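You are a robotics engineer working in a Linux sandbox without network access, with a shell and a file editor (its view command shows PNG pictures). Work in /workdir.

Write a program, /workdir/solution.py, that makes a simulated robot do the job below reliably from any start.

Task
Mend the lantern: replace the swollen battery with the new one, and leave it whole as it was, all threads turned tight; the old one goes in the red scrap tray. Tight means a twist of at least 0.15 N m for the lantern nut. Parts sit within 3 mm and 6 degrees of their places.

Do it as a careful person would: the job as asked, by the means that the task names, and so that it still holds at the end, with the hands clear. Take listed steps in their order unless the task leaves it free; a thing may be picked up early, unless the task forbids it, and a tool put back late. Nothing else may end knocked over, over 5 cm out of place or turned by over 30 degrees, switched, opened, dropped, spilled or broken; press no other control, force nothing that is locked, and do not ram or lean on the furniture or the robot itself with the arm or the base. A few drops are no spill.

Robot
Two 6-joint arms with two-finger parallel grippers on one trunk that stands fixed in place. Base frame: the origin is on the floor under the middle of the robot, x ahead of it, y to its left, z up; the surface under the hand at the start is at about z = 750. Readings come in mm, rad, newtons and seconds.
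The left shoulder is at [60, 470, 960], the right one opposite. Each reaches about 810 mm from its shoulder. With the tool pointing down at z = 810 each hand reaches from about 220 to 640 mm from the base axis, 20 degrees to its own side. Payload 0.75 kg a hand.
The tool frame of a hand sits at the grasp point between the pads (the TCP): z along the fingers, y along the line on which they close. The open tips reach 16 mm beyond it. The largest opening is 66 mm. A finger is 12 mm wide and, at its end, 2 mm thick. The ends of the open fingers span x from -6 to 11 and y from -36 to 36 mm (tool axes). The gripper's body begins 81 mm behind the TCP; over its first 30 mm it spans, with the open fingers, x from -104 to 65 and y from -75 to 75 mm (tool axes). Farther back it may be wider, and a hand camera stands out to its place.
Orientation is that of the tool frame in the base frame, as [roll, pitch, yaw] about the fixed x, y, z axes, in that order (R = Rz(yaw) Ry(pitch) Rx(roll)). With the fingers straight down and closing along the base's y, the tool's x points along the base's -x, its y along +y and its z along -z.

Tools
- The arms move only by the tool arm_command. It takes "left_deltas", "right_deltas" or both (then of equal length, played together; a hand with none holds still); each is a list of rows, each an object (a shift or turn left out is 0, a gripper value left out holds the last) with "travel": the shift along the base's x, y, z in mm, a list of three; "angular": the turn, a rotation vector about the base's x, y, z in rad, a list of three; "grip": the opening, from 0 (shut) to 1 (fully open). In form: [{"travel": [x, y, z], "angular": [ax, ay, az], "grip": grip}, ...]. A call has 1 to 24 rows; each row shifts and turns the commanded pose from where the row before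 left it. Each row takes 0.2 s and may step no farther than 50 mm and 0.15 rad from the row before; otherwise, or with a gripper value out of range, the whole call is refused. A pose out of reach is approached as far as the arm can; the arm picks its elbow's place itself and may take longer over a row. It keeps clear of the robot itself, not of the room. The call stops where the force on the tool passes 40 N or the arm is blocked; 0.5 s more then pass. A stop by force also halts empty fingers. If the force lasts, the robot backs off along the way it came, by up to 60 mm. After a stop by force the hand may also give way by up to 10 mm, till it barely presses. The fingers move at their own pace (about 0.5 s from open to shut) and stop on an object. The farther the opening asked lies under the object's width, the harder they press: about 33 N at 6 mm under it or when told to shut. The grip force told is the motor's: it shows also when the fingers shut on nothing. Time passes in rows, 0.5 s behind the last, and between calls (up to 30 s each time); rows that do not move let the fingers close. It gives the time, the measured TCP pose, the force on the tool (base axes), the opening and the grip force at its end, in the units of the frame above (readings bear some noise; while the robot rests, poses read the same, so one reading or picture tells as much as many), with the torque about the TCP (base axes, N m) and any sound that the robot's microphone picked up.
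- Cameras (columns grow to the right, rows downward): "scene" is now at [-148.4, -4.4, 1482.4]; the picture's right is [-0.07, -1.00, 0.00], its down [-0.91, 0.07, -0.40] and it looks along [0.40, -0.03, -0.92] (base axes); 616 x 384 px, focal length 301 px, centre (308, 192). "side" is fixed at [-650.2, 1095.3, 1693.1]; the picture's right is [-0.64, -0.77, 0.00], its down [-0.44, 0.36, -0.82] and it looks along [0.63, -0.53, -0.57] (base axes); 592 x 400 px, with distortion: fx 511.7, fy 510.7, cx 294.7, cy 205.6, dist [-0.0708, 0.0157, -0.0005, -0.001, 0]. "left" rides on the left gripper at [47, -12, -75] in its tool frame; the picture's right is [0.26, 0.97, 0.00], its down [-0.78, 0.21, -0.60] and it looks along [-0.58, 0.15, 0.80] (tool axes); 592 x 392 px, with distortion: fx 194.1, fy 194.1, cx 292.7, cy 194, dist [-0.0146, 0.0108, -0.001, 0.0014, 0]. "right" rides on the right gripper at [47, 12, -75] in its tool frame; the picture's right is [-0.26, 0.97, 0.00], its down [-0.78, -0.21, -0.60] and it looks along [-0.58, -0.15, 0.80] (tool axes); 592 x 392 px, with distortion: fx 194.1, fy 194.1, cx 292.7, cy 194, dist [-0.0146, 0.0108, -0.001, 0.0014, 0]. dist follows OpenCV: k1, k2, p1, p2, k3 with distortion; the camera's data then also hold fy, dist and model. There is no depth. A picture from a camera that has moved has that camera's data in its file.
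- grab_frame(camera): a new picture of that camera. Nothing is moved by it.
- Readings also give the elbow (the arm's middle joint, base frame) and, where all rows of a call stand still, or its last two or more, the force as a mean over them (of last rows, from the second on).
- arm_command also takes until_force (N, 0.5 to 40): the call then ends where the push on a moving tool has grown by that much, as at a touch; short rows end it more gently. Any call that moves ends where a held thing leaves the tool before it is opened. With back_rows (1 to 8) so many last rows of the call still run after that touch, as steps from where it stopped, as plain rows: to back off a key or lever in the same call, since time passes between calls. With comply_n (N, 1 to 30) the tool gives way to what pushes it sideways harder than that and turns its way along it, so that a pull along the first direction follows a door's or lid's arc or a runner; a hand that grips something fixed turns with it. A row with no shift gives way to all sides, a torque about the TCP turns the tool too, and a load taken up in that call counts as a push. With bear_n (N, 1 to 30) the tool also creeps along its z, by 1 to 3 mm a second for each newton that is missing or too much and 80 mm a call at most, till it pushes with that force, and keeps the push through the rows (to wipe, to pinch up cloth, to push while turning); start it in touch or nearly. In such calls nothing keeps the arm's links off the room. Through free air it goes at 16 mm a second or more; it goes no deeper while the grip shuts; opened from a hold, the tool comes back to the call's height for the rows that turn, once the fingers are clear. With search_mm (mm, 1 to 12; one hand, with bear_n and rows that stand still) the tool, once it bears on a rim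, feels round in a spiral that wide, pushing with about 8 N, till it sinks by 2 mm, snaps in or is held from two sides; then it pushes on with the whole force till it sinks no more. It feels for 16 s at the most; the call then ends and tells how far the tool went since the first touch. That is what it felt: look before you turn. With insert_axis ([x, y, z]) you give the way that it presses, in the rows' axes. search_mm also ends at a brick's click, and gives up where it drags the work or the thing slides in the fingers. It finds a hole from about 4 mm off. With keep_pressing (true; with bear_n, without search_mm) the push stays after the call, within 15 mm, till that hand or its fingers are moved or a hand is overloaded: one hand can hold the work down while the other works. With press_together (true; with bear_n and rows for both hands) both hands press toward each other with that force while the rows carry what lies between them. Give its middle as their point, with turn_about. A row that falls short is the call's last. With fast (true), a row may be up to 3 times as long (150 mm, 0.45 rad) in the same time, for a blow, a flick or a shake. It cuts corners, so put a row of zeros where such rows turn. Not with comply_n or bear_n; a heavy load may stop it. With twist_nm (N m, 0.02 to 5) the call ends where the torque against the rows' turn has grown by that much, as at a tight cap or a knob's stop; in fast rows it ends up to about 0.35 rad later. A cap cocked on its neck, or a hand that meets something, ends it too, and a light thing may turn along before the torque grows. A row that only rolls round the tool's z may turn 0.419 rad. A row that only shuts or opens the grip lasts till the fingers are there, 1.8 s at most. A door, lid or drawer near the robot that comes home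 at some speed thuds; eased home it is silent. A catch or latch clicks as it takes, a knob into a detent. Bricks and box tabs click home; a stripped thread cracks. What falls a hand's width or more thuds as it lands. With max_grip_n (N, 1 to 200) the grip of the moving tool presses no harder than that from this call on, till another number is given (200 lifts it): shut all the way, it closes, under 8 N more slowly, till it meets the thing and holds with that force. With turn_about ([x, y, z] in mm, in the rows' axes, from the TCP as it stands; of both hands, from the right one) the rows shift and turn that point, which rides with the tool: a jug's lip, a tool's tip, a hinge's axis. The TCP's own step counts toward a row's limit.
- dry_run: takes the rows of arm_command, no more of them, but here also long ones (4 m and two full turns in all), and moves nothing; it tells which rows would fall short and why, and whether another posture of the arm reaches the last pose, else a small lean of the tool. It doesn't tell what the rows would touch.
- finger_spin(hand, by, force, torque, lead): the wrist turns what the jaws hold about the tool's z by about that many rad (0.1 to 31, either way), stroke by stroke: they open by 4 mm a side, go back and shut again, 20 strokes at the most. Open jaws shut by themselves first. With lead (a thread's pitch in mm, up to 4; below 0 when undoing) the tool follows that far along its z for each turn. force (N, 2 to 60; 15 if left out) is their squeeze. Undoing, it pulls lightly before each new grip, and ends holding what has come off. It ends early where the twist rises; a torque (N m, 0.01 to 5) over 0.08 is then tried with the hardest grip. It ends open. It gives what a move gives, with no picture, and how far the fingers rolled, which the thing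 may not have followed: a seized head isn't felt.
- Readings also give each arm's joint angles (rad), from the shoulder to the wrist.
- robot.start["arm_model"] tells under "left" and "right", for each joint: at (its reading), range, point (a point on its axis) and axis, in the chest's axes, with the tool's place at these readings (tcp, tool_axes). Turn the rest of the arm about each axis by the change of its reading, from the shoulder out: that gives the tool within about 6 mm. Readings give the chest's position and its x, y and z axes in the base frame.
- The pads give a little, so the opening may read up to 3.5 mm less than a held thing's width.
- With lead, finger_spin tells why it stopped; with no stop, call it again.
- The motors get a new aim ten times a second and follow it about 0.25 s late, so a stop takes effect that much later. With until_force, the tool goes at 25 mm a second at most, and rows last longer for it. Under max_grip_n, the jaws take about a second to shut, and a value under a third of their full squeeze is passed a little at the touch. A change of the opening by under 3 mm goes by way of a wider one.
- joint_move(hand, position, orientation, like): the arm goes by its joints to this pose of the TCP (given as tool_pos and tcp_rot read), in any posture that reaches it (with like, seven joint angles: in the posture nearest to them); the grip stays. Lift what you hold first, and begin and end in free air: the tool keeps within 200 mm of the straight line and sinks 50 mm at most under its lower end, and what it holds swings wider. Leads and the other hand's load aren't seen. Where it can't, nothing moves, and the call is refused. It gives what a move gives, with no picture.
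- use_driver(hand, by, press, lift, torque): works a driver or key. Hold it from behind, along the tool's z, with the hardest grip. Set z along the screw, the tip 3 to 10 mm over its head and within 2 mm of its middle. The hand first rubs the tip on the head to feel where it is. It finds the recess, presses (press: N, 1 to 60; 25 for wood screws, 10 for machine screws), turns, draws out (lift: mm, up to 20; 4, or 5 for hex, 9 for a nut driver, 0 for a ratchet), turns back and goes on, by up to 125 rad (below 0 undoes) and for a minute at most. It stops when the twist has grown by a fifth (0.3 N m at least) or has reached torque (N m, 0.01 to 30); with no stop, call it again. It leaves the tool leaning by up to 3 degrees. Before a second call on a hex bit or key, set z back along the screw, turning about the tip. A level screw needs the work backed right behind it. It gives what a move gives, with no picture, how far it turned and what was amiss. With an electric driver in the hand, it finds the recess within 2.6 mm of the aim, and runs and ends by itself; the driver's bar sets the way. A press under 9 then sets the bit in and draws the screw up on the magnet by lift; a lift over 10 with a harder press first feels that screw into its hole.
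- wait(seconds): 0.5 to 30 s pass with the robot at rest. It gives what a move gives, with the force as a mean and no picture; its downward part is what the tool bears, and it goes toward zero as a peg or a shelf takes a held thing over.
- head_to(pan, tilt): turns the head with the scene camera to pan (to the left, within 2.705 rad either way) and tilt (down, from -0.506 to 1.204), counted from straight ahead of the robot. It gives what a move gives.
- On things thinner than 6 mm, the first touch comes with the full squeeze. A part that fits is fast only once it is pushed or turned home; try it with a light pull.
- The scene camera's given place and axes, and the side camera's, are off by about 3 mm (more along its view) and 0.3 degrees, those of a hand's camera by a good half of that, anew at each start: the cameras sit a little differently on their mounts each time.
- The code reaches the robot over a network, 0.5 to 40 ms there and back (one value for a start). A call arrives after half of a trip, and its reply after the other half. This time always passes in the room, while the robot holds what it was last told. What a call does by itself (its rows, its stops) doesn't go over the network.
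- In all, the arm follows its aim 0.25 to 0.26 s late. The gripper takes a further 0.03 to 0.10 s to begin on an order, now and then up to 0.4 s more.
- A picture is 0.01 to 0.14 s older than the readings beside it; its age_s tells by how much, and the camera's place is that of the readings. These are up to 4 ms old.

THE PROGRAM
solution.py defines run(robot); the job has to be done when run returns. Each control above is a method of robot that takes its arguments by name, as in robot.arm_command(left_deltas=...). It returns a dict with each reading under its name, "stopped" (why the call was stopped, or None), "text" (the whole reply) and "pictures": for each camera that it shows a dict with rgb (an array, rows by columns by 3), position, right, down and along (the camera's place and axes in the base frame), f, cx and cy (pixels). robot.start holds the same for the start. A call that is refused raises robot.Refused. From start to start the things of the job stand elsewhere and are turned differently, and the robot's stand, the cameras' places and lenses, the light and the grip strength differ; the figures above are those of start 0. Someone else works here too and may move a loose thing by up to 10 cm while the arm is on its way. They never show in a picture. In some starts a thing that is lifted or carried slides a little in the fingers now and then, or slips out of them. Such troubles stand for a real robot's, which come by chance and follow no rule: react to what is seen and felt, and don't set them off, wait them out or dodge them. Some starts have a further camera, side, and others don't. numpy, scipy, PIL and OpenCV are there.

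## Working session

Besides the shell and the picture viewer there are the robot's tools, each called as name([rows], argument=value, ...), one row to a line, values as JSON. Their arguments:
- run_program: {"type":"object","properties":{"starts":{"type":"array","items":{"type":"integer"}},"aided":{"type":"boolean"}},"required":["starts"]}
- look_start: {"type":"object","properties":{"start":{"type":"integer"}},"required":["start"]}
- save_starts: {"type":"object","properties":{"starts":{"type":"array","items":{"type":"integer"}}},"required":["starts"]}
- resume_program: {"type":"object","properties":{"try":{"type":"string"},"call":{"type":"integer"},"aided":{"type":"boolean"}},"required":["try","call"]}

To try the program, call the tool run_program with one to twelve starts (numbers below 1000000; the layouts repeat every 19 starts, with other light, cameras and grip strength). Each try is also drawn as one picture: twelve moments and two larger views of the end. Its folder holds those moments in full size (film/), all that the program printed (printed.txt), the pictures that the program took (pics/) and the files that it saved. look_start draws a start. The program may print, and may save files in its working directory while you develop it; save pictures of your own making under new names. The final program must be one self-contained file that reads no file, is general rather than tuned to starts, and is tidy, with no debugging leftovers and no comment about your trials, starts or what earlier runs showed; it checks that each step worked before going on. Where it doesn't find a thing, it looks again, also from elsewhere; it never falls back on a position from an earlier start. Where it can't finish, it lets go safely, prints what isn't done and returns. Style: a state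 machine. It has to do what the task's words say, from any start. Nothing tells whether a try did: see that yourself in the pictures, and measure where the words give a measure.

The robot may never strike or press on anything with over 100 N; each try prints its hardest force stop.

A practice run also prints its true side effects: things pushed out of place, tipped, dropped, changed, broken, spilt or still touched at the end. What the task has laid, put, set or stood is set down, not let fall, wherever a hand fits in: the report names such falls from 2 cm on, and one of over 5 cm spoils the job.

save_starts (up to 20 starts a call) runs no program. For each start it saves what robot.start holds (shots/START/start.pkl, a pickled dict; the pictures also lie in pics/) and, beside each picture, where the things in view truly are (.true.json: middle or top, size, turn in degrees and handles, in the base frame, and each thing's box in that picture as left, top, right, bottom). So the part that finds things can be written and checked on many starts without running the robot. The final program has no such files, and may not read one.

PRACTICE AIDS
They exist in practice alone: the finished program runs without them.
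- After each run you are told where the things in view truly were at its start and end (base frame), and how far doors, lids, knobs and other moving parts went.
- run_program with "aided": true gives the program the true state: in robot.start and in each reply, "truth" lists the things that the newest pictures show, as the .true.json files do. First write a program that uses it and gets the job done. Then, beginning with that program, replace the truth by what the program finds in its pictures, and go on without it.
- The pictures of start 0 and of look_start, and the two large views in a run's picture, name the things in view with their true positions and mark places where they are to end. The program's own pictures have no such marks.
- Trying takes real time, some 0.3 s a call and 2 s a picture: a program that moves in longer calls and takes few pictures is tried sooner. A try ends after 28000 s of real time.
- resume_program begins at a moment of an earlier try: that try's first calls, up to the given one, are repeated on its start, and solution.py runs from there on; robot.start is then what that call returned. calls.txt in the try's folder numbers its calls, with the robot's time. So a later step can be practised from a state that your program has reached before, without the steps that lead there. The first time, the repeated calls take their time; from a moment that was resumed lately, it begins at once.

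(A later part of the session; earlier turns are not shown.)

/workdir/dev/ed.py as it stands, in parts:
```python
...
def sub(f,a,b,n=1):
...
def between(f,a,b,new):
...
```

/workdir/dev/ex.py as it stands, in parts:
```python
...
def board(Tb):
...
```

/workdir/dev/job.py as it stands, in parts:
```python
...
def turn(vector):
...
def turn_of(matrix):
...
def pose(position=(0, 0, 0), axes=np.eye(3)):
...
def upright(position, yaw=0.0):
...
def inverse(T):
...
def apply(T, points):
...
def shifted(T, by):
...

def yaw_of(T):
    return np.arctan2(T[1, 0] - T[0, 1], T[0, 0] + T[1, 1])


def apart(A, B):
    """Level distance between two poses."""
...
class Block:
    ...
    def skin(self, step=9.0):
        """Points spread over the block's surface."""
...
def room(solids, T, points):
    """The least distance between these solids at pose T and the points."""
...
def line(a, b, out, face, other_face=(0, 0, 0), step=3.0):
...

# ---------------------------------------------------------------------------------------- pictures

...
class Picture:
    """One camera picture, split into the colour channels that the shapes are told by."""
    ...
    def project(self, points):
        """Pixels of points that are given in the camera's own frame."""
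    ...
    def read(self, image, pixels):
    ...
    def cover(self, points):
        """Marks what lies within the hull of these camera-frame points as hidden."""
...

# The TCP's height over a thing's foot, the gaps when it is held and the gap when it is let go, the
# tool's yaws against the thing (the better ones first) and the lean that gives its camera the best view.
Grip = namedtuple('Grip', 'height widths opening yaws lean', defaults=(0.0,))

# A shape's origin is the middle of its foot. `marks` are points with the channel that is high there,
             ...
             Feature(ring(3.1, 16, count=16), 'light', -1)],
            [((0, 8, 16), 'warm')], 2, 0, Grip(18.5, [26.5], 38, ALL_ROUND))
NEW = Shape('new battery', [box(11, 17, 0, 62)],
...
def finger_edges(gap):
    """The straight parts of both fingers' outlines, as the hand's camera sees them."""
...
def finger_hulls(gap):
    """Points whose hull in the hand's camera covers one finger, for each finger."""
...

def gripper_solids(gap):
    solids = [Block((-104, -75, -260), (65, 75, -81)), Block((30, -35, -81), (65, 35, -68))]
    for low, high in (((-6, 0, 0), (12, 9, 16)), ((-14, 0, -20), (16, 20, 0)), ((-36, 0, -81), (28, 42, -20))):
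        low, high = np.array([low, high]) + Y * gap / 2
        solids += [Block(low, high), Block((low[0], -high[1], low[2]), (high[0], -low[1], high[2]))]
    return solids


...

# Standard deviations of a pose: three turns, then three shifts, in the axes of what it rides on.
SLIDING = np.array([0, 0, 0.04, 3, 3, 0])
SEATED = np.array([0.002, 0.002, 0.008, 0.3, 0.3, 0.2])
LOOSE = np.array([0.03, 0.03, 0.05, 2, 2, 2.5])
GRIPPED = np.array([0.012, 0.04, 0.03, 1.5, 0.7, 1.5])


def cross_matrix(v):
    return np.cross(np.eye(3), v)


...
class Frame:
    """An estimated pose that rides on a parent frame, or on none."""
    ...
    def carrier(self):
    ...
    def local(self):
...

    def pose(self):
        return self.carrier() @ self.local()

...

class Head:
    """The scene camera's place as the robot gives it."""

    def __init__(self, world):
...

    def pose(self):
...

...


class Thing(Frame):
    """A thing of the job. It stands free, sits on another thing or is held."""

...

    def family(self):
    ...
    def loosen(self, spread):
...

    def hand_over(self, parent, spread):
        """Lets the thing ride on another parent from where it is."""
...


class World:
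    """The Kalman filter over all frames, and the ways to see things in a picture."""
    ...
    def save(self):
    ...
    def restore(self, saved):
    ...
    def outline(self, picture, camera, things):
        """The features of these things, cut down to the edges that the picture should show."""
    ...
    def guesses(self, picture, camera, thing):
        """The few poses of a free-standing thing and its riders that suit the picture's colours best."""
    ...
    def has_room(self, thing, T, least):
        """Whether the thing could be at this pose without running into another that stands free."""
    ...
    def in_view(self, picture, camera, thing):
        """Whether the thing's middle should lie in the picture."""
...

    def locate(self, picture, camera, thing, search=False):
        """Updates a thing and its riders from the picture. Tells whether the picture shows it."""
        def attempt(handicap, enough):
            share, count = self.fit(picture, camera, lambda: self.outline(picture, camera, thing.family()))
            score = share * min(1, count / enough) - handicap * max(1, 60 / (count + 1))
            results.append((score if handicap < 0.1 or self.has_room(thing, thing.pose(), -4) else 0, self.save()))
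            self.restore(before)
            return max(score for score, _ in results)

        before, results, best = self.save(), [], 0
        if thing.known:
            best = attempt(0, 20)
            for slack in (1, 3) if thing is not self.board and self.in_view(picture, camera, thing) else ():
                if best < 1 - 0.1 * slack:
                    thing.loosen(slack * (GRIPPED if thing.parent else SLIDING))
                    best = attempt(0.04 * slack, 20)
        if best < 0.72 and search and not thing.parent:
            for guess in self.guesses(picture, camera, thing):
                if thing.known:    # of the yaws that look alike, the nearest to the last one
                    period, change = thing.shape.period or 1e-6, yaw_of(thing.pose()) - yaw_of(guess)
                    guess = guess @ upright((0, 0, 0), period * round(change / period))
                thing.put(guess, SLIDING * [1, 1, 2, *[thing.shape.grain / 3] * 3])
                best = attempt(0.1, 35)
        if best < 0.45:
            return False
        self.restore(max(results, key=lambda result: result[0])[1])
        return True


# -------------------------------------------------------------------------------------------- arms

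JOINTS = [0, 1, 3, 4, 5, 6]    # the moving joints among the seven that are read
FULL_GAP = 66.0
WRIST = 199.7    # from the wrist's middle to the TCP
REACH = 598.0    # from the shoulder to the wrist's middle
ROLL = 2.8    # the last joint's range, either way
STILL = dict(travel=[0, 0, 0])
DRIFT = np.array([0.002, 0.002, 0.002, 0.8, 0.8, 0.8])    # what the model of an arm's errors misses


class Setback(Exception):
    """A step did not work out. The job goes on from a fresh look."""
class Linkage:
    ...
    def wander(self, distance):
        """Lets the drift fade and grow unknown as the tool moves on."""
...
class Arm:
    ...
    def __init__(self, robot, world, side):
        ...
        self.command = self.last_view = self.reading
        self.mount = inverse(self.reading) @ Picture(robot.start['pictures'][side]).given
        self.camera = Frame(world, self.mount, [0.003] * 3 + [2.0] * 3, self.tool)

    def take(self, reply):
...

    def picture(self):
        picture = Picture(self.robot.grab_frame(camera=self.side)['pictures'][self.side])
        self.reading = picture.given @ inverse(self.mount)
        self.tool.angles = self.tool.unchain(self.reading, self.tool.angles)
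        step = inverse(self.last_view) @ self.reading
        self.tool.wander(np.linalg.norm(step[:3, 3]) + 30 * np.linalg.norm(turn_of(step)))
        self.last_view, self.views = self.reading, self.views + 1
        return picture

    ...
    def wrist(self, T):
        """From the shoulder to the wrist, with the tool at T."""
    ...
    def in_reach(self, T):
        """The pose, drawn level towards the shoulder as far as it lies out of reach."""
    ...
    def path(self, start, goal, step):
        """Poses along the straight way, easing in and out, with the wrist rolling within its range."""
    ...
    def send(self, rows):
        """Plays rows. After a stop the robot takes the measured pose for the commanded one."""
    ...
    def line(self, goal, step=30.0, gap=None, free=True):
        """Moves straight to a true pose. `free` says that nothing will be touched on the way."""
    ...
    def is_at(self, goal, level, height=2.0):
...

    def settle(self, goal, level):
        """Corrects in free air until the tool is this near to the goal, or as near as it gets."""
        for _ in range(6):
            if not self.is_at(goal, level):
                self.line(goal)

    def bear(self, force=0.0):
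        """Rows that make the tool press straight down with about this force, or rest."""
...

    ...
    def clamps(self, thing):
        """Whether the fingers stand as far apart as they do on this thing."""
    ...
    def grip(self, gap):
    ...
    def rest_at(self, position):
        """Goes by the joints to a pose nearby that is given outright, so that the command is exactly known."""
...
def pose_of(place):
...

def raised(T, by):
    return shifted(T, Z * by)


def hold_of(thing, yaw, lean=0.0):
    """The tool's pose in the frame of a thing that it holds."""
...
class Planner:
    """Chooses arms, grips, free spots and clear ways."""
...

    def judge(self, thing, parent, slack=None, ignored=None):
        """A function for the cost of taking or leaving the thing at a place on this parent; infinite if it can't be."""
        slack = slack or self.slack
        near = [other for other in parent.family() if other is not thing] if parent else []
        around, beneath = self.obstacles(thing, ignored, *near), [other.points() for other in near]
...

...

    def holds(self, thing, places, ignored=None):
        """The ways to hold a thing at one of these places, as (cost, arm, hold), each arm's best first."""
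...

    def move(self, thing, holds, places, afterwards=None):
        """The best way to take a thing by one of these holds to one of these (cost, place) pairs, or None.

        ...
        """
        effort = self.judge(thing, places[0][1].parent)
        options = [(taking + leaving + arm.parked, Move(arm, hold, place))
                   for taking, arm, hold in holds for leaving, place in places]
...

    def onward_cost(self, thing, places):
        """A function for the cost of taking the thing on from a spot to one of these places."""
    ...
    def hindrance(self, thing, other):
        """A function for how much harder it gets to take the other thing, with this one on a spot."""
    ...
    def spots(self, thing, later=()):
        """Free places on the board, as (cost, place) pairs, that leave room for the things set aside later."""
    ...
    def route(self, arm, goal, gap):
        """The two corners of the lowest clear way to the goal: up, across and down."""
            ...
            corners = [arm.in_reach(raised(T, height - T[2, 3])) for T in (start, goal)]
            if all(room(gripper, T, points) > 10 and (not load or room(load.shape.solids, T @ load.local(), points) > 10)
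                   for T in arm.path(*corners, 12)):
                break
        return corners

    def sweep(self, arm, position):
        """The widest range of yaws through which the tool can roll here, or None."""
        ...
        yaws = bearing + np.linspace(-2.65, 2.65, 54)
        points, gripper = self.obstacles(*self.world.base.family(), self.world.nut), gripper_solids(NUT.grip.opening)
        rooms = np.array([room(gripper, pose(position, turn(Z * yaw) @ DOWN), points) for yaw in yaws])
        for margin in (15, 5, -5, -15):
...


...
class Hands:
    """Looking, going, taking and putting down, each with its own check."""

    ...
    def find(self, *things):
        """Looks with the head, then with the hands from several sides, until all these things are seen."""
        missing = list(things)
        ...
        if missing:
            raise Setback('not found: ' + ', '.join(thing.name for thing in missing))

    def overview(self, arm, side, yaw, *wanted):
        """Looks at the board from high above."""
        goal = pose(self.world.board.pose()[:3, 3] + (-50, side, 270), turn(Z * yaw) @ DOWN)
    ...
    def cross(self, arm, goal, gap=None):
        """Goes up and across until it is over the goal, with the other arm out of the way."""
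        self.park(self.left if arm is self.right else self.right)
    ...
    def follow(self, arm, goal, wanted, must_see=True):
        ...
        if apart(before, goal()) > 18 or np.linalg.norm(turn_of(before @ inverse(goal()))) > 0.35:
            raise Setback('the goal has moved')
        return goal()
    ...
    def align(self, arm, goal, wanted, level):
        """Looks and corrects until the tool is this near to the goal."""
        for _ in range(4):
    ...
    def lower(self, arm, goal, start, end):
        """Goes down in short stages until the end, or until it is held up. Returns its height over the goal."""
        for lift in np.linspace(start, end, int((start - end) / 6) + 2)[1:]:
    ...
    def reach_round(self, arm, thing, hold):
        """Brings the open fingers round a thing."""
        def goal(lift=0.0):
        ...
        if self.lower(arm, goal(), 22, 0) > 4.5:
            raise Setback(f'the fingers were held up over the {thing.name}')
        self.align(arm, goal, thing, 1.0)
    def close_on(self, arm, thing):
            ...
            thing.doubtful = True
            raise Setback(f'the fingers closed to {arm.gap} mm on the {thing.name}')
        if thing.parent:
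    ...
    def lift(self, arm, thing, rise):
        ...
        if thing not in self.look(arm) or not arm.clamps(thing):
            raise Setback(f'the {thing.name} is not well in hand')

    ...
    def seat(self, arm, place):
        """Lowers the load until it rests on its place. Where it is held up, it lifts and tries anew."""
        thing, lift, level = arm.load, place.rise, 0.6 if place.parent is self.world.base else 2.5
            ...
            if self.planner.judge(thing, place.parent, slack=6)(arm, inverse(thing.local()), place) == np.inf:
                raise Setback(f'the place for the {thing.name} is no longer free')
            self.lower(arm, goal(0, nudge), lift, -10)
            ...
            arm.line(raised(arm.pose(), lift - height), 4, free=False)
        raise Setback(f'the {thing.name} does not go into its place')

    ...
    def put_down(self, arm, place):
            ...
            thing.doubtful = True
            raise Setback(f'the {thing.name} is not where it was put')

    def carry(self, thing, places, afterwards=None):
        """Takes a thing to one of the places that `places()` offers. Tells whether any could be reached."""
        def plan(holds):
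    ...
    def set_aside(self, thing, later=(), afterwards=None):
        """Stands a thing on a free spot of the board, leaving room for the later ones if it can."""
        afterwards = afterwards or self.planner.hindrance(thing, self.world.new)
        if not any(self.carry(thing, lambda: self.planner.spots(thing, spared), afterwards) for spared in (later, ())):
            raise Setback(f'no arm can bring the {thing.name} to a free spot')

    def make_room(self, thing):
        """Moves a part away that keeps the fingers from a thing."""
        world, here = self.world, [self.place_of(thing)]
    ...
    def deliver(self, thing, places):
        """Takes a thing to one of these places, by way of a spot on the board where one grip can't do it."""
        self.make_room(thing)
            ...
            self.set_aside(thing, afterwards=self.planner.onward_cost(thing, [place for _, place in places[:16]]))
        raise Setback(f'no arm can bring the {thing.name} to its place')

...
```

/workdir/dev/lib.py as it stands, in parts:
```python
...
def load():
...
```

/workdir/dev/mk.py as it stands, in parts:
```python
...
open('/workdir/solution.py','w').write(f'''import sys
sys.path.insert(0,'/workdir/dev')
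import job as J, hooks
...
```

```bash
cd /workdir/dev; cp -r ../src ../src_v1; cat ed.py; cat > /tmp/e1.py <<'E'
from ed import *
# shapes
sub('c','''# The TCP's height over a thing's foot, the gaps when it is held and the gap when it is let go, the
# tool's yaws against the thing (the better ones first) and the lean that gives its camera the best view.
Grip = namedtuple('Grip', 'height widths opening yaws lean', defaults=(0.0,))
''','''# Standard deviations of a pose: three turns, then three shifts, in the axes of what it rides on.
SLIDING = np.array([0, 0, 0.04, 3, 3, 0])
SEATED = np.array([0.002, 0.002, 0.008, 0.3, 0.3, 0.2])
GRIPPED = np.array([0.012, 0.04, 0.03, 1.5, 0.7, 1.5])

# The TCP's height over a thing's foot, the gaps when it is held and the gap when it is let go, the
# tool's yaws against the thing (the better ones first), the lean that gives its camera the best view,
# and how much the thing may shift as it is gripped.
Grip = namedtuple('Grip', 'height widths opening yaws lean play', defaults=(0.0, GRIPPED))
''')
sub('c',"Grip(18.5, [26.5], 38, ALL_ROUND))","Grip(18.5, [26.5], 38, ALL_ROUND, 0.0, GRIPPED * [0.2, 0.1, 0, 1, 1, 1]))")
between('d','# Standard deviations of a pose','def cross_matrix','\n')
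between('d','class Head:','class Thing(','')
between('d','    def locate(self',None,'''    def locate(self, picture, camera, thing, search=False):
        """Updates a thing and its riders from the picture. Tells whether the picture shows it."""
        def attempt(handicap, enough=20):
            nonlocal best, outcome
            share, count = self.fit(picture, camera, lambda: self.outline(picture, camera, thing.family()))
            score = share * min(1, count / enough) - handicap * max(1, 60 / (count + 1))
            if score > best and (not search or self.has_room(thing, thing.pose(), -4)):
                best, outcome = score, self.save()
            self.restore(before)
            return count

        best, before, outcome = 0, self.save(), None
        expected = attempt(0) if thing.known else 0
        play = thing.shape.grip.play if thing.parent else SLIDING
        for slack in (1, 3) if thing.known and thing is not self.board and self.in_view(picture, camera, thing) else ():
            if best < 1 - 0.1 * slack:
                thing.loosen(slack * play)
                attempt(0.04 * slack)
        for slide in (8, 16, 24, 32) if thing.parent else ():    # a held thing may have slid down in the fingers
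            if best < 0.72:
                thing.put(inverse(thing.carrier()) @ raised(thing.pose(), -slide), 2 * play, thing.parent)
                attempt(0.08)
        for guess in self.guesses(picture, camera, thing) if search and best < 0.72 else ():
            if thing.known:    # of the yaws that look alike, the nearest to the last one
                period, change = thing.shape.period or 1e-6, yaw_of(thing.pose()) - yaw_of(guess)
                guess = guess @ upright((0, 0, 0), period * round(change / period))
            thing.put(guess, SLIDING * [1, 1, 2, *[thing.shape.grain / 3] * 3])
            attempt(0.1, 35)
        if best < 0.45:
            thing.doubtful |= best < 0.2 and expected >= 30 and not thing.parent
            return False
        self.restore(outcome)
        thing.doubtful = False
        return True

    def fills_tray(self, picture, camera):
        """Whether something that is not red lies in the scrap tray."""
        points = np.mgrid[-44:45:4, -44:45:4, 18:19].reshape(3, -1).T
        pixels = picture.project(apply(inverse(camera.pose()) @ self.tray.pose(), points))
        warm = picture.read(picture.channels['warm'], pixels)
        return np.mean(warm < 0.3 * np.percentile(warm, 75)) > 0.03
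''')
sub('d','''    def hand_over(self, parent, spread):''','''    def drop(self):
        """Takes the thing to have landed somewhere under where it was."""
        here = self.pose()
        self.put(upright((*here[:2, 3], self.level), yaw_of(here)), SLIDING)
        self.doubtful = True

    def hand_over(self, parent, spread):''')
sub('a','''def yaw_of(T):''','''def raised(T, by):
    return shifted(T, Z * by)


def yaw_of(T):''')
sub('f','''def raised(T, by):
    return shifted(T, Z * by)


''','')
# arm
sub('e','''        self.mount = inverse(self.reading) @ Picture(robot.start['pictures'][side]).given
        self.camera = Frame(world, self.mount, [0.003] * 3 + [2.0] * 3, self.tool)
''','''        mount = inverse(self.reading) @ Picture(robot.start['pictures'][side]).given
        self.camera = Frame(world, mount, [0.003] * 3 + [2.0] * 3, self.tool)
''')
between('e','    def picture(self):','    def pose(self):\n        return self.tool.pose()','''    def picture(self):
        step = inverse(self.last_view) @ self.reading
        self.tool.wander(np.linalg.norm(step[:3, 3]) + 30 * np.linalg.norm(turn_of(step)))
        self.last_view, self.views = self.reading, self.views + 1
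        return Picture(self.robot.grab_frame(camera=self.side)['pictures'][self.side])

''')
between('e','    def settle(self','    def bear(self','''    def settle(self, goal, level):
        """Corrects in free air until the tool is this near to the goal, or as near as it gets."""
        for _ in range(6):
            if not self.is_at(self.in_reach(goal), level):
                self.line(goal)

''')
# planner
sub('f','''    def judge(self, thing, parent, slack=None, ignored=None):
        """A function for the cost of taking or leaving the thing at a place on this parent; infinite if it can't be."""
        slack = slack or self.slack
''','''    def judge(self, thing, parent, slack=0, ignored=None):
        """A function for the cost of taking or leaving the thing at a place on this parent, infinite if none."""
        slack += self.slack
''')
sub('f','''    def move(self, thing, holds, places, afterwards=None):''','''    def move(self, thing, holds, places, afterwards, slack):''')
sub('f','''        effort = self.judge(thing, places[0][1].parent)
''','''        effort = self.judge(thing, places[0][1].parent, slack)
''')
sub('f','''            if all(room(gripper, T, points) > 10 and (not load or room(load.shape.solids, T @ load.local(), points) > 10)
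                   for T in arm.path(*corners, 12)):
''','''            way = arm.path(*corners, 12)
            if (all(room(gripper, T, points) > 10 for T in way)
                    and (not load or all(room(load.shape.solids, T @ load.local(), points) > 16 for T in way))):
''')
sub('f','''    def sweep(self, arm, position):''','''    def sweep(self, arm, position, gap):''')
sub('f','''gripper_solids(NUT.grip.opening)
        rooms''','''gripper_solids(gap)
        rooms''')
E
python /tmp/e1.py && cat > ../src/g_hands.py <<'E'


# ---------------------------------------------------------------------------------------- handling

PARKS = dict(left=(300.0, 430.0, 1100.0), right=(300.0, -430.0, 1100.0))
GAZES = ((0.1, 0.95), (0.4, 0.85), (-0.3, 1.05))    # the head's pan and tilt
NEAR = 40.0    # how far above a grip the hand takes its last look
NUDGES = [upright((x, y, 0), yaw) for x, y, yaw in (    # offsets for one try after another at a snug fit
    (0, 0, 0), (0, 0, 0), (1, 0, 0.02), (-1, 0, -0.02), (0, 1, -0.02), (0, -1, 0.02),
    (1.5, 1.5, 0), (-1.5, -1.5, 0), (1.5, -1.5, 0.04), (-1.5, 1.5, -0.04))]


class Hands:
    """Looking, going, taking and putting down, each with its own check."""

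    def __init__(self, robot):
        self.robot, self.world = robot, World()
        self.head = Frame(self.world, np.eye(4), [0.005] * 3 + [3, 3, 4])
        self.arms = self.left, self.right = [Arm(robot, self.world, side) for side in PARKS]
        self.planner = Planner(self.world, self.arms)
        self.seats = {}    # each part's place in the lantern
        self.view = None    # the last picture and its camera

    # Looking

    def study(self, picture, camera, wanted):
        """Updates all that the picture shows and searches it for the wanted things. Returns what was seen."""
        world, seen, self.view = self.world, [], (picture, camera)
        for thing in world.things:
            if not thing.parent and (thing.known or thing in wanted) and (world.board.known or thing is world.board):
                if world.locate(picture, camera, thing, thing in wanted):
                    seen += thing.family()
        return seen

    def look(self, arm, *wanted):
        if arm.load and not arm.clamps(arm.load):
            raise Setback(f'the {arm.load.name} has left the fingers')
        picture, world, held = arm.picture(), self.world, []
        if arm.views <= 3 and arm.gap > FULL_GAP - 2:
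            world.fit(picture, arm.camera, lambda: [(arm.tool, Feature(finger_edges(arm.gap), 'light', -1))])
        for hull in finger_hulls(arm.gap):
            picture.cover(apply(inverse(arm.camera.local()), hull))
        if arm.load:
            arm.load.loosen(arm.load.shape.grip.play / 3)
            held = [arm.load] * world.locate(picture, arm.camera, arm.load)
            for solid in arm.load.shape.solids:
                picture.cover(apply(inverse(arm.camera.pose()) @ arm.load.pose(), solid.skin()))
        return held + self.study(picture, arm.camera, wanted)

    def gaze(self, pan, tilt, *wanted):
        """Looks with the head, with both arms out of its way."""
        for arm in self.arms:
            self.park(arm)
        self.robot.head_to(pan=pan, tilt=tilt)
        picture = Picture(self.robot.grab_frame(camera='scene')['pictures']['scene'])
        self.head.anchor = picture.given
        return self.study(picture, self.head, wanted)

    def overview(self, arm, side, yaw, *wanted):
        """Looks at the board from high above."""
        goal = arm.in_reach(pose(self.world.board.pose()[:3, 3] + (-50, side, 270), turn(Z * yaw) @ DOWN))
        self.cross(arm, goal, FULL_GAP)
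        arm.line(goal)
        return self.look(arm, self.world.board, *wanted)

    def find(self, *things):
        """Looks with the head, then with the hands from several sides, until all these things are seen."""
        missing = list(things)
        for pan, tilt in GAZES:
            if missing:
                seen = self.gaze(pan, tilt, *missing)
                missing = [thing for thing in missing if thing not in seen]
        for arm, side, yaw in ((self.left, 60, 0), (self.right, -90, 0), (self.left, 110, -1.2),
                               (self.right, -150, 1.2), (self.left, 0, 1.5), (self.right, -60, -1.5)):
            if missing and self.world.board.known and not arm.load:
                seen = self.overview(arm, side, yaw, *missing)
                missing = [thing for thing in missing if thing not in seen]
        if missing:
            raise Setback('not found: ' + ', '.join(thing.name for thing in missing))

    def peer(self, thing, places):
        """Looks down on the lantern and returns the one of these places in it that shows the thing, or None."""
        def goal():
            return pose(world.base.pose()[:3, 3] + (-25, 0, 190), DOWN)

        def score(place):
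            saved = world.save()
            thing.put(place.local, SEATED * 4, place.parent)
            share, _ = world.fit(*self.view, lambda: world.outline(*self.view, [thing]))
            world.restore(saved)
            return share

        world = self.world
        arm = min((arm for arm in self.arms if not arm.load),
                  key=lambda arm: np.linalg.norm(arm.wrist(goal())) + 100 * arm.parked)
        self.travel(arm, lambda: arm.in_reach(goal()), world.base, FULL_GAP)
        self.look(arm)
        best = max(places, key=score)
        if score(best) < 0.5:
            return None
        thing.put(best.local, SEATED * 4, best.parent)
        thing.doubtful = False
        return best

    # Going

    def park(self, arm):
        if not arm.parked:
            here, goal = arm.pose(), pose(PARKS[arm.side], DOWN)
            arm.line(raised(here, max(0, goal[2, 3] - here[2, 3])))
            arm.line(goal, 40)
            arm.rest_at(PARKS[arm.side])

    def cross(self, arm, goal, gap=None):
        """Goes up and across until it is over the goal, with the other arm out of the way."""
        self.park(self.left if arm is self.right else self.right)
        up, over = self.planner.route(arm, goal, gap or arm.gap)
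        if up[2, 3] > arm.pose()[2, 3] + 3:
            arm.line(raised(arm.pose(), up[2, 3] - arm.pose()[2, 3]), 20, free=False)
        arm.line(over, gap=gap)

    def follow(self, arm, goal, needed=None):
        """Looks again and returns the goal, unless a needed thing is gone or the goal has changed too much."""
        before = goal()
        if needed not in self.look(arm) + [None]:
            (needed.parent or needed).doubtful = True
            raise Setback(f'the {needed.name} is not where it was')
        if apart(before, goal()) > 18 or np.linalg.norm(turn_of(before @ inverse(goal()))) > 0.35:
            raise Setback('the goal has moved')
        return goal()

    def travel(self, arm, goal, gap=None):
        """Crosses over to the goal and comes down to it if all things under the hand are still in their places."""
        self.cross(arm, goal(), gap)
        if not arm.is_at(goal(), 8, 15):
            aim = self.follow(arm, goal)
            for thing in self.world.things[1:]:
                if thing.doubtful and not thing.parent and thing.known:
                    raise Setback(f'the {thing.name} has moved')
            arm.line(aim)

    def align(self, arm, goal, needed, level):
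        """Looks and corrects until the tool is this near to the goal."""
        for _ in range(4):
            aim = self.follow(arm, goal, needed)
            was_near = arm.is_at(arm.in_reach(aim), 4 * level, 6)
            arm.settle(aim, level)
            if was_near:
                return

    def lower(self, arm, goal, start, end):
        """Goes down in short stages until the end, or until it is held up. Returns its height over the goal."""
        for lift in np.linspace(start, end, int((start - end) / 6) + 2)[1:]:
            arm.line(raised(goal, lift), 4, free=False)
            height = arm.pose()[2, 3] - goal[2, 3]
            if height > lift + 4:
                break
        return height

    # Taking and putting down

    def holder(self, thing):
        return next((arm for arm in self.arms if arm.load is thing), None)

    def place_of(self, thing):
        return Place(thing.local(), thing.parent, self.seats[thing].rise if thing.parent is self.world.base else 20)

    def reach_round(self, arm, thing, hold):
        """Brings the open fingers round a thing."""
        def goal(lift=0.0):
            return raised(thing.pose() @ hold, lift)

        self.travel(arm, lambda: goal(NEAR), thing.shape.grip.opening)
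        self.align(arm, lambda: goal(NEAR), thing, 1.5)
        arm.line(goal(22), 10)
        if self.lower(arm, goal(), 22, 0) > 4.5:
            raise Setback(f'the fingers were held up over the {thing.name}')
        self.align(arm, goal, thing, 1.0)

    def close_on(self, arm, thing):
        arm.grip(0)
        if not arm.clamps(thing):
            thing.doubtful = True
            raise Setback(f'the fingers closed to {arm.gap} mm on the {thing.name}')
        if thing.parent:
            thing.parent.loosen(SLIDING / 3)

    def take(self, arm, thing, hold):
        """Grips a thing and lifts it clear. If it slides in the fingers, it is put back."""
        self.reach_round(arm, thing, hold)
        self.close_on(arm, thing)
        place = self.place_of(thing)
        thing.hand_over(arm.tool, thing.shape.grip.play)
        arm.load, gripped = thing, thing.local()
        arm.line(raised(arm.pose(), place.rise), 8, free=False)
        if place.parent:
            place.parent.loosen(SLIDING / 2)
        if thing not in self.look(arm):
            raise Setback(f'the {thing.name} is not well in hand')
        if (arm.pose() @ gripped - thing.pose())[2, 3] > 6:
            self.put_down(arm, place)
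            raise Setback(f'the {thing.name} slid in the fingers')

    def seat(self, arm, place, depth=10):
        """Lowers the load until it rests on its place. Where it is held up, it lifts and tries anew."""
        def goal(lift, nudge=np.eye(4)):
            return raised(pose_of(place) @ nudge, lift) @ inverse(thing.local())

        def height():
            return (thing.pose() - pose_of(place))[2, 3]

        thing, level = arm.load, 0.6 if place.parent is self.world.base else 2.5
        if apart(thing.pose(), pose_of(place)) > 4:
            self.travel(arm, lambda: goal(place.rise))
        for nudge in NUDGES:
            if height() > place.rise - 7:
                lift = place.rise
                self.align(arm, lambda: goal(lift, nudge), place.parent, level)
            else:    # part of the way in: each sideways move would drag the lantern along
                lift = height()
                arm.line(goal(lift, nudge), free=False)
            if self.planner.judge(thing, place.parent, slack=6)(arm, inverse(thing.local()), place) == np.inf:
                raise Setback(f'the place for the {thing.name} is no longer free')
            self.lower(arm, goal(0, nudge), lift, -depth)
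            if place.parent:
                place.parent.loosen(SLIDING / 3)
            self.look(arm)
            if height() < 2:
                return
            arm.line(raised(arm.pose(), 6), 4, free=False)
        raise Setback(f'the {thing.name} does not go into its place')

    def let_go(self, arm, place):
        thing, here = arm.load, arm.load.pose()
        arm.send(arm.bear())
        arm.grip(thing.shape.grip.opening)
        arm.load = None
        if place.parent is self.world.base:
            thing.put(place.local, SEATED * 3, place.parent)
        else:
            here = upright((*here[:2, 3], pose_of(place)[2, 3]), yaw_of(here))
            thing.put(inverse(place.parent.pose()) @ here if place.parent else here, SLIDING / 2, place.parent)

    def put_down(self, arm, place):
        thing = arm.load
        self.seat(arm, place)
        self.let_go(arm, place)
        arm.line(raised(arm.pose(), NEAR), 10, free=False)
        if thing not in self.look(arm):
            (thing.parent or thing).doubtful = True
            raise Setback(f'the {thing.name} is not where it was put')

    def carry(self, thing, places, afterwards=None):
        """Takes a thing to one of the places that `places()` offers. Tells whether any could be reached."""
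        def plan(holds, slack):
            options = places()
            return options and self.planner.move(thing, holds, options, afterwards, slack)

        arm = self.holder(thing)
        if not arm:
            move = plan(self.planner.holds(thing, [self.place_of(thing)]), 0)
            if not move:
                return False
            arm = move.arm
            self.take(arm, thing, move.hold)
        move = plan([(0, arm, inverse(thing.local()))], 3)
        if move:
            self.put_down(arm, move.place)
        return bool(move)

    def set_aside(self, thing, later=(), afterwards=None):
        """Stands a thing on a free spot of the board, leaving room for the later ones if it can."""
        afterwards = afterwards or self.planner.hindrance(thing, self.world.new)
        if not any(self.carry(thing, lambda: self.planner.spots(thing, spared), afterwards) for spared in (later, ())):
            raise Setback(f'no arm can bring the {thing.name} to a free spot')

    def make_room(self, thing):
        """Moves a part away that keeps the fingers from a thing."""
        world, here = self.world, [self.place_of(thing)]
        if not self.holder(thing) and not self.planner.holds(thing, here):
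            for other in (world.nut, world.globe, world.deck, world.new):
                if other is not thing and not other.parent and self.planner.holds(thing, here, other):
                    return self.set_aside(other, afterwards=self.planner.hindrance(other, thing))

    def deliver(self, thing, places):
        """Takes a thing to one of these places, by way of a spot on the board where one grip can't do it."""
        self.make_room(thing)
        for _ in range(3):
            if self.carry(thing, lambda: places):
                return
            self.set_aside(thing, afterwards=self.planner.onward_cost(thing, [place for _, place in places[:16]]))
        raise Setback(f'no arm can bring the {thing.name} to its place')
E
python - <<'E'
import sys; sys.path.insert(0,'/workdir/dev')
from ed import *
sub('g',"self.travel(arm, lambda: arm.in_reach(goal()), world.base, FULL_GAP)","self.travel(arm, lambda: arm.in_reach(goal()), FULL_GAP)")
E
```

```text
import os
os.chdir('/workdir/src')
def sub(f,a,b,n=1):
    import glob
    f=glob.glob(f+'_*.py')[0]; s=open(f).read(); assert s.count(a)>=1,(f,a); assert n==0 or s.count(a)==n,(f,a,s.count(a)); open(f,'w').write(s.replace(a,b))
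def between(f,a,b,new):
    import glob
    f=glob.glob(f+'_*.py')[0]; s=open(f).read(); i=s.index(a); j=s.index(b,i+1) if b else len(s); open(f,'w').write(s[:i]+new+s[j:])Traceback (most recent call last):
  File "/tmp/e1.py", line 1, in <module>
    from ed import *
ModuleNotFoundError: No module named 'ed'
Traceback (most recent call last):
  File "<stdin>", line 3, in <module>
  File "/workdir/dev/ed.py", line 5, in sub
    f=glob.glob(f+'_*.py')[0]; s=open(f).read(); assert s.count(a)>=1,(f,a); assert n==0 or s.count(a)==n,(f,a,s.count(a)); open(f,'w').write(s.replace(a,b))
                                                        ^^^^^^^^^^^^^
AssertionError: ('g_hands.py', 'self.travel(arm, lambda: arm.in_reach(goal()), world.base, FULL_GAP)')
```

```bash
cd /workdir/dev; PYTHONPATH=/workdir/dev python /tmp/e1.py && echo ok; ls -t /tmp/bash_jobs.$UID/ | head -3; ls /tmp/bash_jobs.$UID/$(ls -t /tmp/bash_jobs.$UID/ | sed -n 2p)
```

```text
ok
b78e23cd1a1f
b78e23cd1a1f
```

Create /workdir/src/g_hands.py:
```python


# ---------------------------------------------------------------------------------------- handling

PARKS = dict(left=(300.0, 430.0, 1100.0), right=(300.0, -430.0, 1100.0))
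GAZES = ((0.1, 0.95), (0.4, 0.85), (-0.3, 1.05))    # the head's pan and tilt
NEAR = 40.0    # how far above a grip the hand takes its last look
NUDGES = [upright((x, y, 0), yaw) for x, y, yaw in (    # offsets for one try after another at a snug fit
    (0, 0, 0), (0, 0, 0), (1, 0, 0.02), (-1, 0, -0.02), (0, 1, -0.02), (0, -1, 0.02),
    (1.5, 1.5, 0), (-1.5, -1.5, 0), (1.5, -1.5, 0.04), (-1.5, 1.5, -0.04))]


class Hands:
    """Looking, going, taking and putting down, each with its own check."""

    def __init__(self, robot):
        self.robot, self.world = robot, World()
        self.head = Frame(self.world, np.eye(4), [0.005] * 3 + [3, 3, 4])
        self.arms = self.left, self.right = [Arm(robot, self.world, side) for side in PARKS]
        self.planner = Planner(self.world, self.arms)
        self.seats = {}    # each part's place in the lantern
        self.view = None    # the last picture and its camera

    # Looking

    def study(self, picture, camera, wanted):
        """Updates all that the picture shows and searches it for the wanted things. Returns what was seen."""
        world, seen, self.view = self.world, [], (picture, camera)
        for thing in world.things:
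            if not thing.parent and (thing.known or thing in wanted) and (world.board.known or thing is world.board):
                if world.locate(picture, camera, thing, thing in wanted):
                    seen += thing.family()
        return seen

    def look(self, arm, *wanted):
        if arm.load and not arm.clamps(arm.load):
            raise Setback(f'the {arm.load.name} has left the fingers')
        picture, world, held = arm.picture(), self.world, []
        if arm.views <= 3 and arm.gap > FULL_GAP - 2:
            world.fit(picture, arm.camera, lambda: [(arm.tool, Feature(finger_edges(arm.gap), 'light', -1))])
        for hull in finger_hulls(arm.gap):
            picture.cover(apply(inverse(arm.camera.local()), hull))
        if arm.load:
            arm.load.loosen(arm.load.shape.grip.play / 3)
            held = [arm.load] * world.locate(picture, arm.camera, arm.load)
            for solid in arm.load.shape.solids:
                picture.cover(apply(inverse(arm.camera.pose()) @ arm.load.pose(), solid.skin()))
        return held + self.study(picture, arm.camera, wanted)

    def gaze(self, pan, tilt, *wanted):
        """Looks with the head, with both arms out of its way."""
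        for arm in (self.right, self.left):
            self.park(arm)
        self.robot.head_to(pan=pan, tilt=tilt)
        picture = Picture(self.robot.grab_frame(camera='scene')['pictures']['scene'])
        self.head.anchor = picture.given
        return self.study(picture, self.head, wanted)

    def overview(self, arm, side, yaw, *wanted):
        """Looks at the board from high above."""
        goal = arm.in_reach(pose(self.world.board.pose()[:3, 3] + (-50, side, 270), turn(Z * yaw) @ DOWN))
        self.cross(arm, goal, FULL_GAP)
        arm.line(goal)
        return self.look(arm, self.world.board, *wanted)

    def find(self, *things):
        """Looks with the head, then with the hands from several sides, until all these things are seen."""
        missing = list(things)
        for pan, tilt in GAZES:
            if missing:
                seen = self.gaze(pan, tilt, *missing)
                missing = [thing for thing in missing if thing not in seen]
        for arm, side, yaw in ((self.left, 60, 0), (self.right, -90, 0), (self.left, 110, -1.2),
                               (self.right, -150, 1.2), (self.left, 0, 1.5), (self.right, -60, -1.5)):
            if missing and self.world.board.known and not arm.load:
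                seen = self.overview(arm, side, yaw, *missing)
                missing = [thing for thing in missing if thing not in seen]
        if missing:
            raise Setback('not found: ' + ', '.join(thing.name for thing in missing))

    def peer(self, thing, places):
        """Looks down on the lantern and returns the one of these places in it that shows the thing, or None."""
        def goal():
            return pose(world.base.pose()[:3, 3] + (-25, 0, 190), DOWN)

        def score(place):
            saved = world.save()
            thing.put(place.local, SEATED * 3, place.parent)
            share, _ = world.fit(*self.view, lambda: world.outline(*self.view, [thing]))
            world.restore(saved)
            return share

        world = self.world
        arm = min((arm for arm in self.arms if not arm.load),
                  key=lambda arm: np.linalg.norm(arm.wrist(goal())) + 100 * arm.parked)
        self.travel(arm, lambda: arm.in_reach(goal()), FULL_GAP)
        self.look(arm)
        best = max(places, key=score)
        if score(best) < 0.5:
            return None
        thing.put(best.local, SEATED * 3, best.parent)
        thing.doubtful = False
        return best

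    # Going

    def park(self, arm):
        if not arm.parked:
            here, goal = arm.pose(), pose(PARKS[arm.side], DOWN)
            arm.line(raised(here, max(0, goal[2, 3] - here[2, 3])))
            arm.line(goal, 40)
            arm.rest_at(PARKS[arm.side])

    def cross(self, arm, goal, gap=None):
        """Goes up and across until it is over the goal, with the other arm out of the way."""
        self.park(self.left if arm is self.right else self.right)
        up, over = self.planner.route(arm, goal, gap or arm.gap)
        if up[2, 3] > arm.pose()[2, 3] + 3:
            arm.line(raised(arm.pose(), up[2, 3] - arm.pose()[2, 3]), 20, free=False)
        arm.line(over, gap=gap)

    def follow(self, arm, goal, needed=None):
        """Looks again and returns the goal, unless a needed thing is gone or the goal has changed too much."""
        before = goal()
        if needed not in self.look(arm) + [None]:
            (needed.parent or needed).doubtful = True
            raise Setback(f'the {needed.name} is not where it was')
        if apart(before, goal()) > 18 or np.linalg.norm(turn_of(before @ inverse(goal()))) > 0.35:
            raise Setback('the goal has moved')
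        return goal()

    def travel(self, arm, goal, gap=None):
        """Crosses over to the goal and comes down to it, unless something in view is no longer in its place."""
        self.cross(arm, goal(), gap)
        if not arm.is_at(goal(), 8, 15):
            trusted = [thing for thing in self.world.things[1:] if not thing.doubtful]
            aim = self.follow(arm, goal)
            for thing in trusted:
                if thing.doubtful:
                    raise Setback(f'the {thing.name} has moved')
            arm.line(aim)

    def align(self, arm, goal, needed, level):
        """Looks and corrects until the tool is this near to the goal."""
        for _ in range(4):
            aim = self.follow(arm, goal, needed)
            was_near = arm.is_at(arm.in_reach(aim), 4 * level, 6)
            arm.settle(aim, level)
            if was_near:
                return

    def lower(self, arm, goal, start, end):
        """Goes down in short stages until the end, or until it is held up. Returns its height over the goal."""
        for lift in np.linspace(start, end, int(abs(start - end) / 6) + 2)[1:]:
            arm.line(raised(goal, lift), 4, free=False)
            height = arm.pose()[2, 3] - goal[2, 3]
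            if height > lift + 4:
                break
        return height

    # Taking and putting down

    def holder(self, thing):
        return next((arm for arm in self.arms if arm.load is thing), None)

    def place_of(self, thing):
        return Place(thing.local(), thing.parent, self.seats[thing].rise if thing.parent is self.world.base else 20)

    def reach_round(self, arm, thing, hold):
        """Brings the open fingers round a thing."""
        def goal(lift=0.0):
            return raised(thing.pose() @ hold, lift)

        self.travel(arm, lambda: goal(NEAR), thing.shape.grip.opening)
        self.align(arm, lambda: goal(NEAR), thing, 1.5)
        arm.line(goal(22), 10)
        if self.lower(arm, goal(), 22, 0) > 4.5:
            thing.doubtful = True
            raise Setback(f'the fingers were held up over the {thing.name}')
        self.align(arm, goal, thing, 1.0)

    def close_on(self, arm, thing):
        arm.grip(0)
        if not arm.clamps(thing):
            thing.doubtful = True
            raise Setback(f'the fingers closed to {arm.gap} mm on the {thing.name}')
        if thing.parent:
            thing.parent.loosen(SLIDING / 3)

    def take(self, arm, thing, hold):
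        """Grips a thing and lifts it clear. If it slides in the fingers, it is put back."""
        self.reach_round(arm, thing, hold)
        self.close_on(arm, thing)
        place = self.place_of(thing)
        thing.hand_over(arm.tool, thing.shape.grip.play)
        arm.load, gripped = thing, thing.local()
        arm.line(raised(arm.pose(), place.rise), 8, free=False)
        if place.parent:
            place.parent.loosen(SLIDING / 2)
        if thing not in self.look(arm):
            raise Setback(f'the {thing.name} is not well in hand')
        if (arm.pose() @ gripped - thing.pose())[2, 3] > 6:
            self.put_down(arm, place)
            raise Setback(f'the {thing.name} slid in the fingers')

    def seat(self, arm, place, depth=10):
        """Lowers the load until it rests on its place. Where it is held up, it lifts and tries anew."""
        def goal(lift, nudge=np.eye(4)):
            return raised(pose_of(place) @ nudge, lift) @ inverse(thing.local())

        def height():
            return (thing.pose() - pose_of(place))[2, 3]

        thing, level = arm.load, 0.6 if place.parent is self.world.base else 2.5
        if apart(thing.pose(), pose_of(place)) > 4:
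            self.travel(arm, lambda: goal(place.rise))
        for nudge in NUDGES:
            if height() > place.rise - 7:
                lift = place.rise
                self.align(arm, lambda: goal(lift, nudge), place.parent, level)
            else:    # part of the way in, where each further sideways move would drag the lantern along
                lift = height()
                arm.line(goal(lift, nudge), free=False)
            if self.planner.judge(thing, place.parent, slack=6)(arm, inverse(thing.local()), place) == np.inf:
                raise Setback(f'the place for the {thing.name} is no longer free')
            self.lower(arm, goal(0, nudge), lift, -depth)
            if place.parent:
                place.parent.loosen(SLIDING / 3)
            self.look(arm)
            if height() < 2:
                return
            arm.line(raised(arm.pose(), 6), 4, free=False)
        raise Setback(f'the {thing.name} does not go into its place')

    def let_go(self, arm, place):
        thing, here = arm.load, arm.load.pose()
        arm.send(arm.bear())
        arm.grip(thing.shape.grip.opening)
        arm.load = None
        if place.parent is self.world.base:
            thing.put(place.local, SEATED * 3, place.parent)
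        else:
            here = upright((*here[:2, 3], pose_of(place)[2, 3]), yaw_of(here))
            thing.put(inverse(place.parent.pose()) @ here if place.parent else here, SLIDING / 2, place.parent)

    def put_down(self, arm, place):
        thing = arm.load
        self.seat(arm, place)
        self.let_go(arm, place)
        arm.line(raised(arm.pose(), NEAR), 10, free=False)
        if thing not in self.look(arm):
            (thing.parent or thing).doubtful = True
            raise Setback(f'the {thing.name} is not where it was put')

    def carry(self, thing, places, afterwards=None):
        """Takes a thing to one of the places that `places()` offers. Tells whether any could be reached."""
        def plan(holds, slack):
            options = places()
            return options and self.planner.move(thing, holds, options, afterwards, slack)

        arm = self.holder(thing)
        if not arm:
            move = plan(self.planner.holds(thing, [self.place_of(thing)]), 0)
            if not move:
                return False
            arm = move.arm
            self.take(arm, thing, move.hold)
        move = plan([(0, arm, inverse(thing.local()))], 3)
        if move:
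            self.put_down(arm, move.place)
        return bool(move)

    def set_aside(self, thing, later=(), afterwards=None):
        """Stands a thing on a free spot of the board, leaving room for the later ones if it can."""
        afterwards = afterwards or self.planner.hindrance(thing, self.world.new)
        if not any(self.carry(thing, lambda: self.planner.spots(thing, spared), afterwards) for spared in (later, ())):
            raise Setback(f'no arm can bring the {thing.name} to a free spot')

    def make_room(self, thing):
        """Moves a part away that keeps the fingers from a thing."""
        world, here = self.world, [self.place_of(thing)]
        if not self.holder(thing) and not self.planner.holds(thing, here):
            for other in (world.nut, world.globe, world.deck, world.new):
                if other is not thing and not other.parent and self.planner.holds(thing, here, other):
                    return self.set_aside(other, afterwards=self.planner.hindrance(other, thing))

    def deliver(self, thing, places):
        """Takes a thing to one of these places, by way of a spot on the board where one grip can't do it."""
        self.make_room(thing)
        for _ in range(3):
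            if self.carry(thing, lambda: places):
                return
            self.set_aside(thing, afterwards=self.planner.onward_cost(thing, [place for _, place in places[:16]]))
        raise Setback(f'no arm can bring the {thing.name} to its place')
```

```text
Existing file was successfully overwritten at /workdir/src/g_hands.py
```

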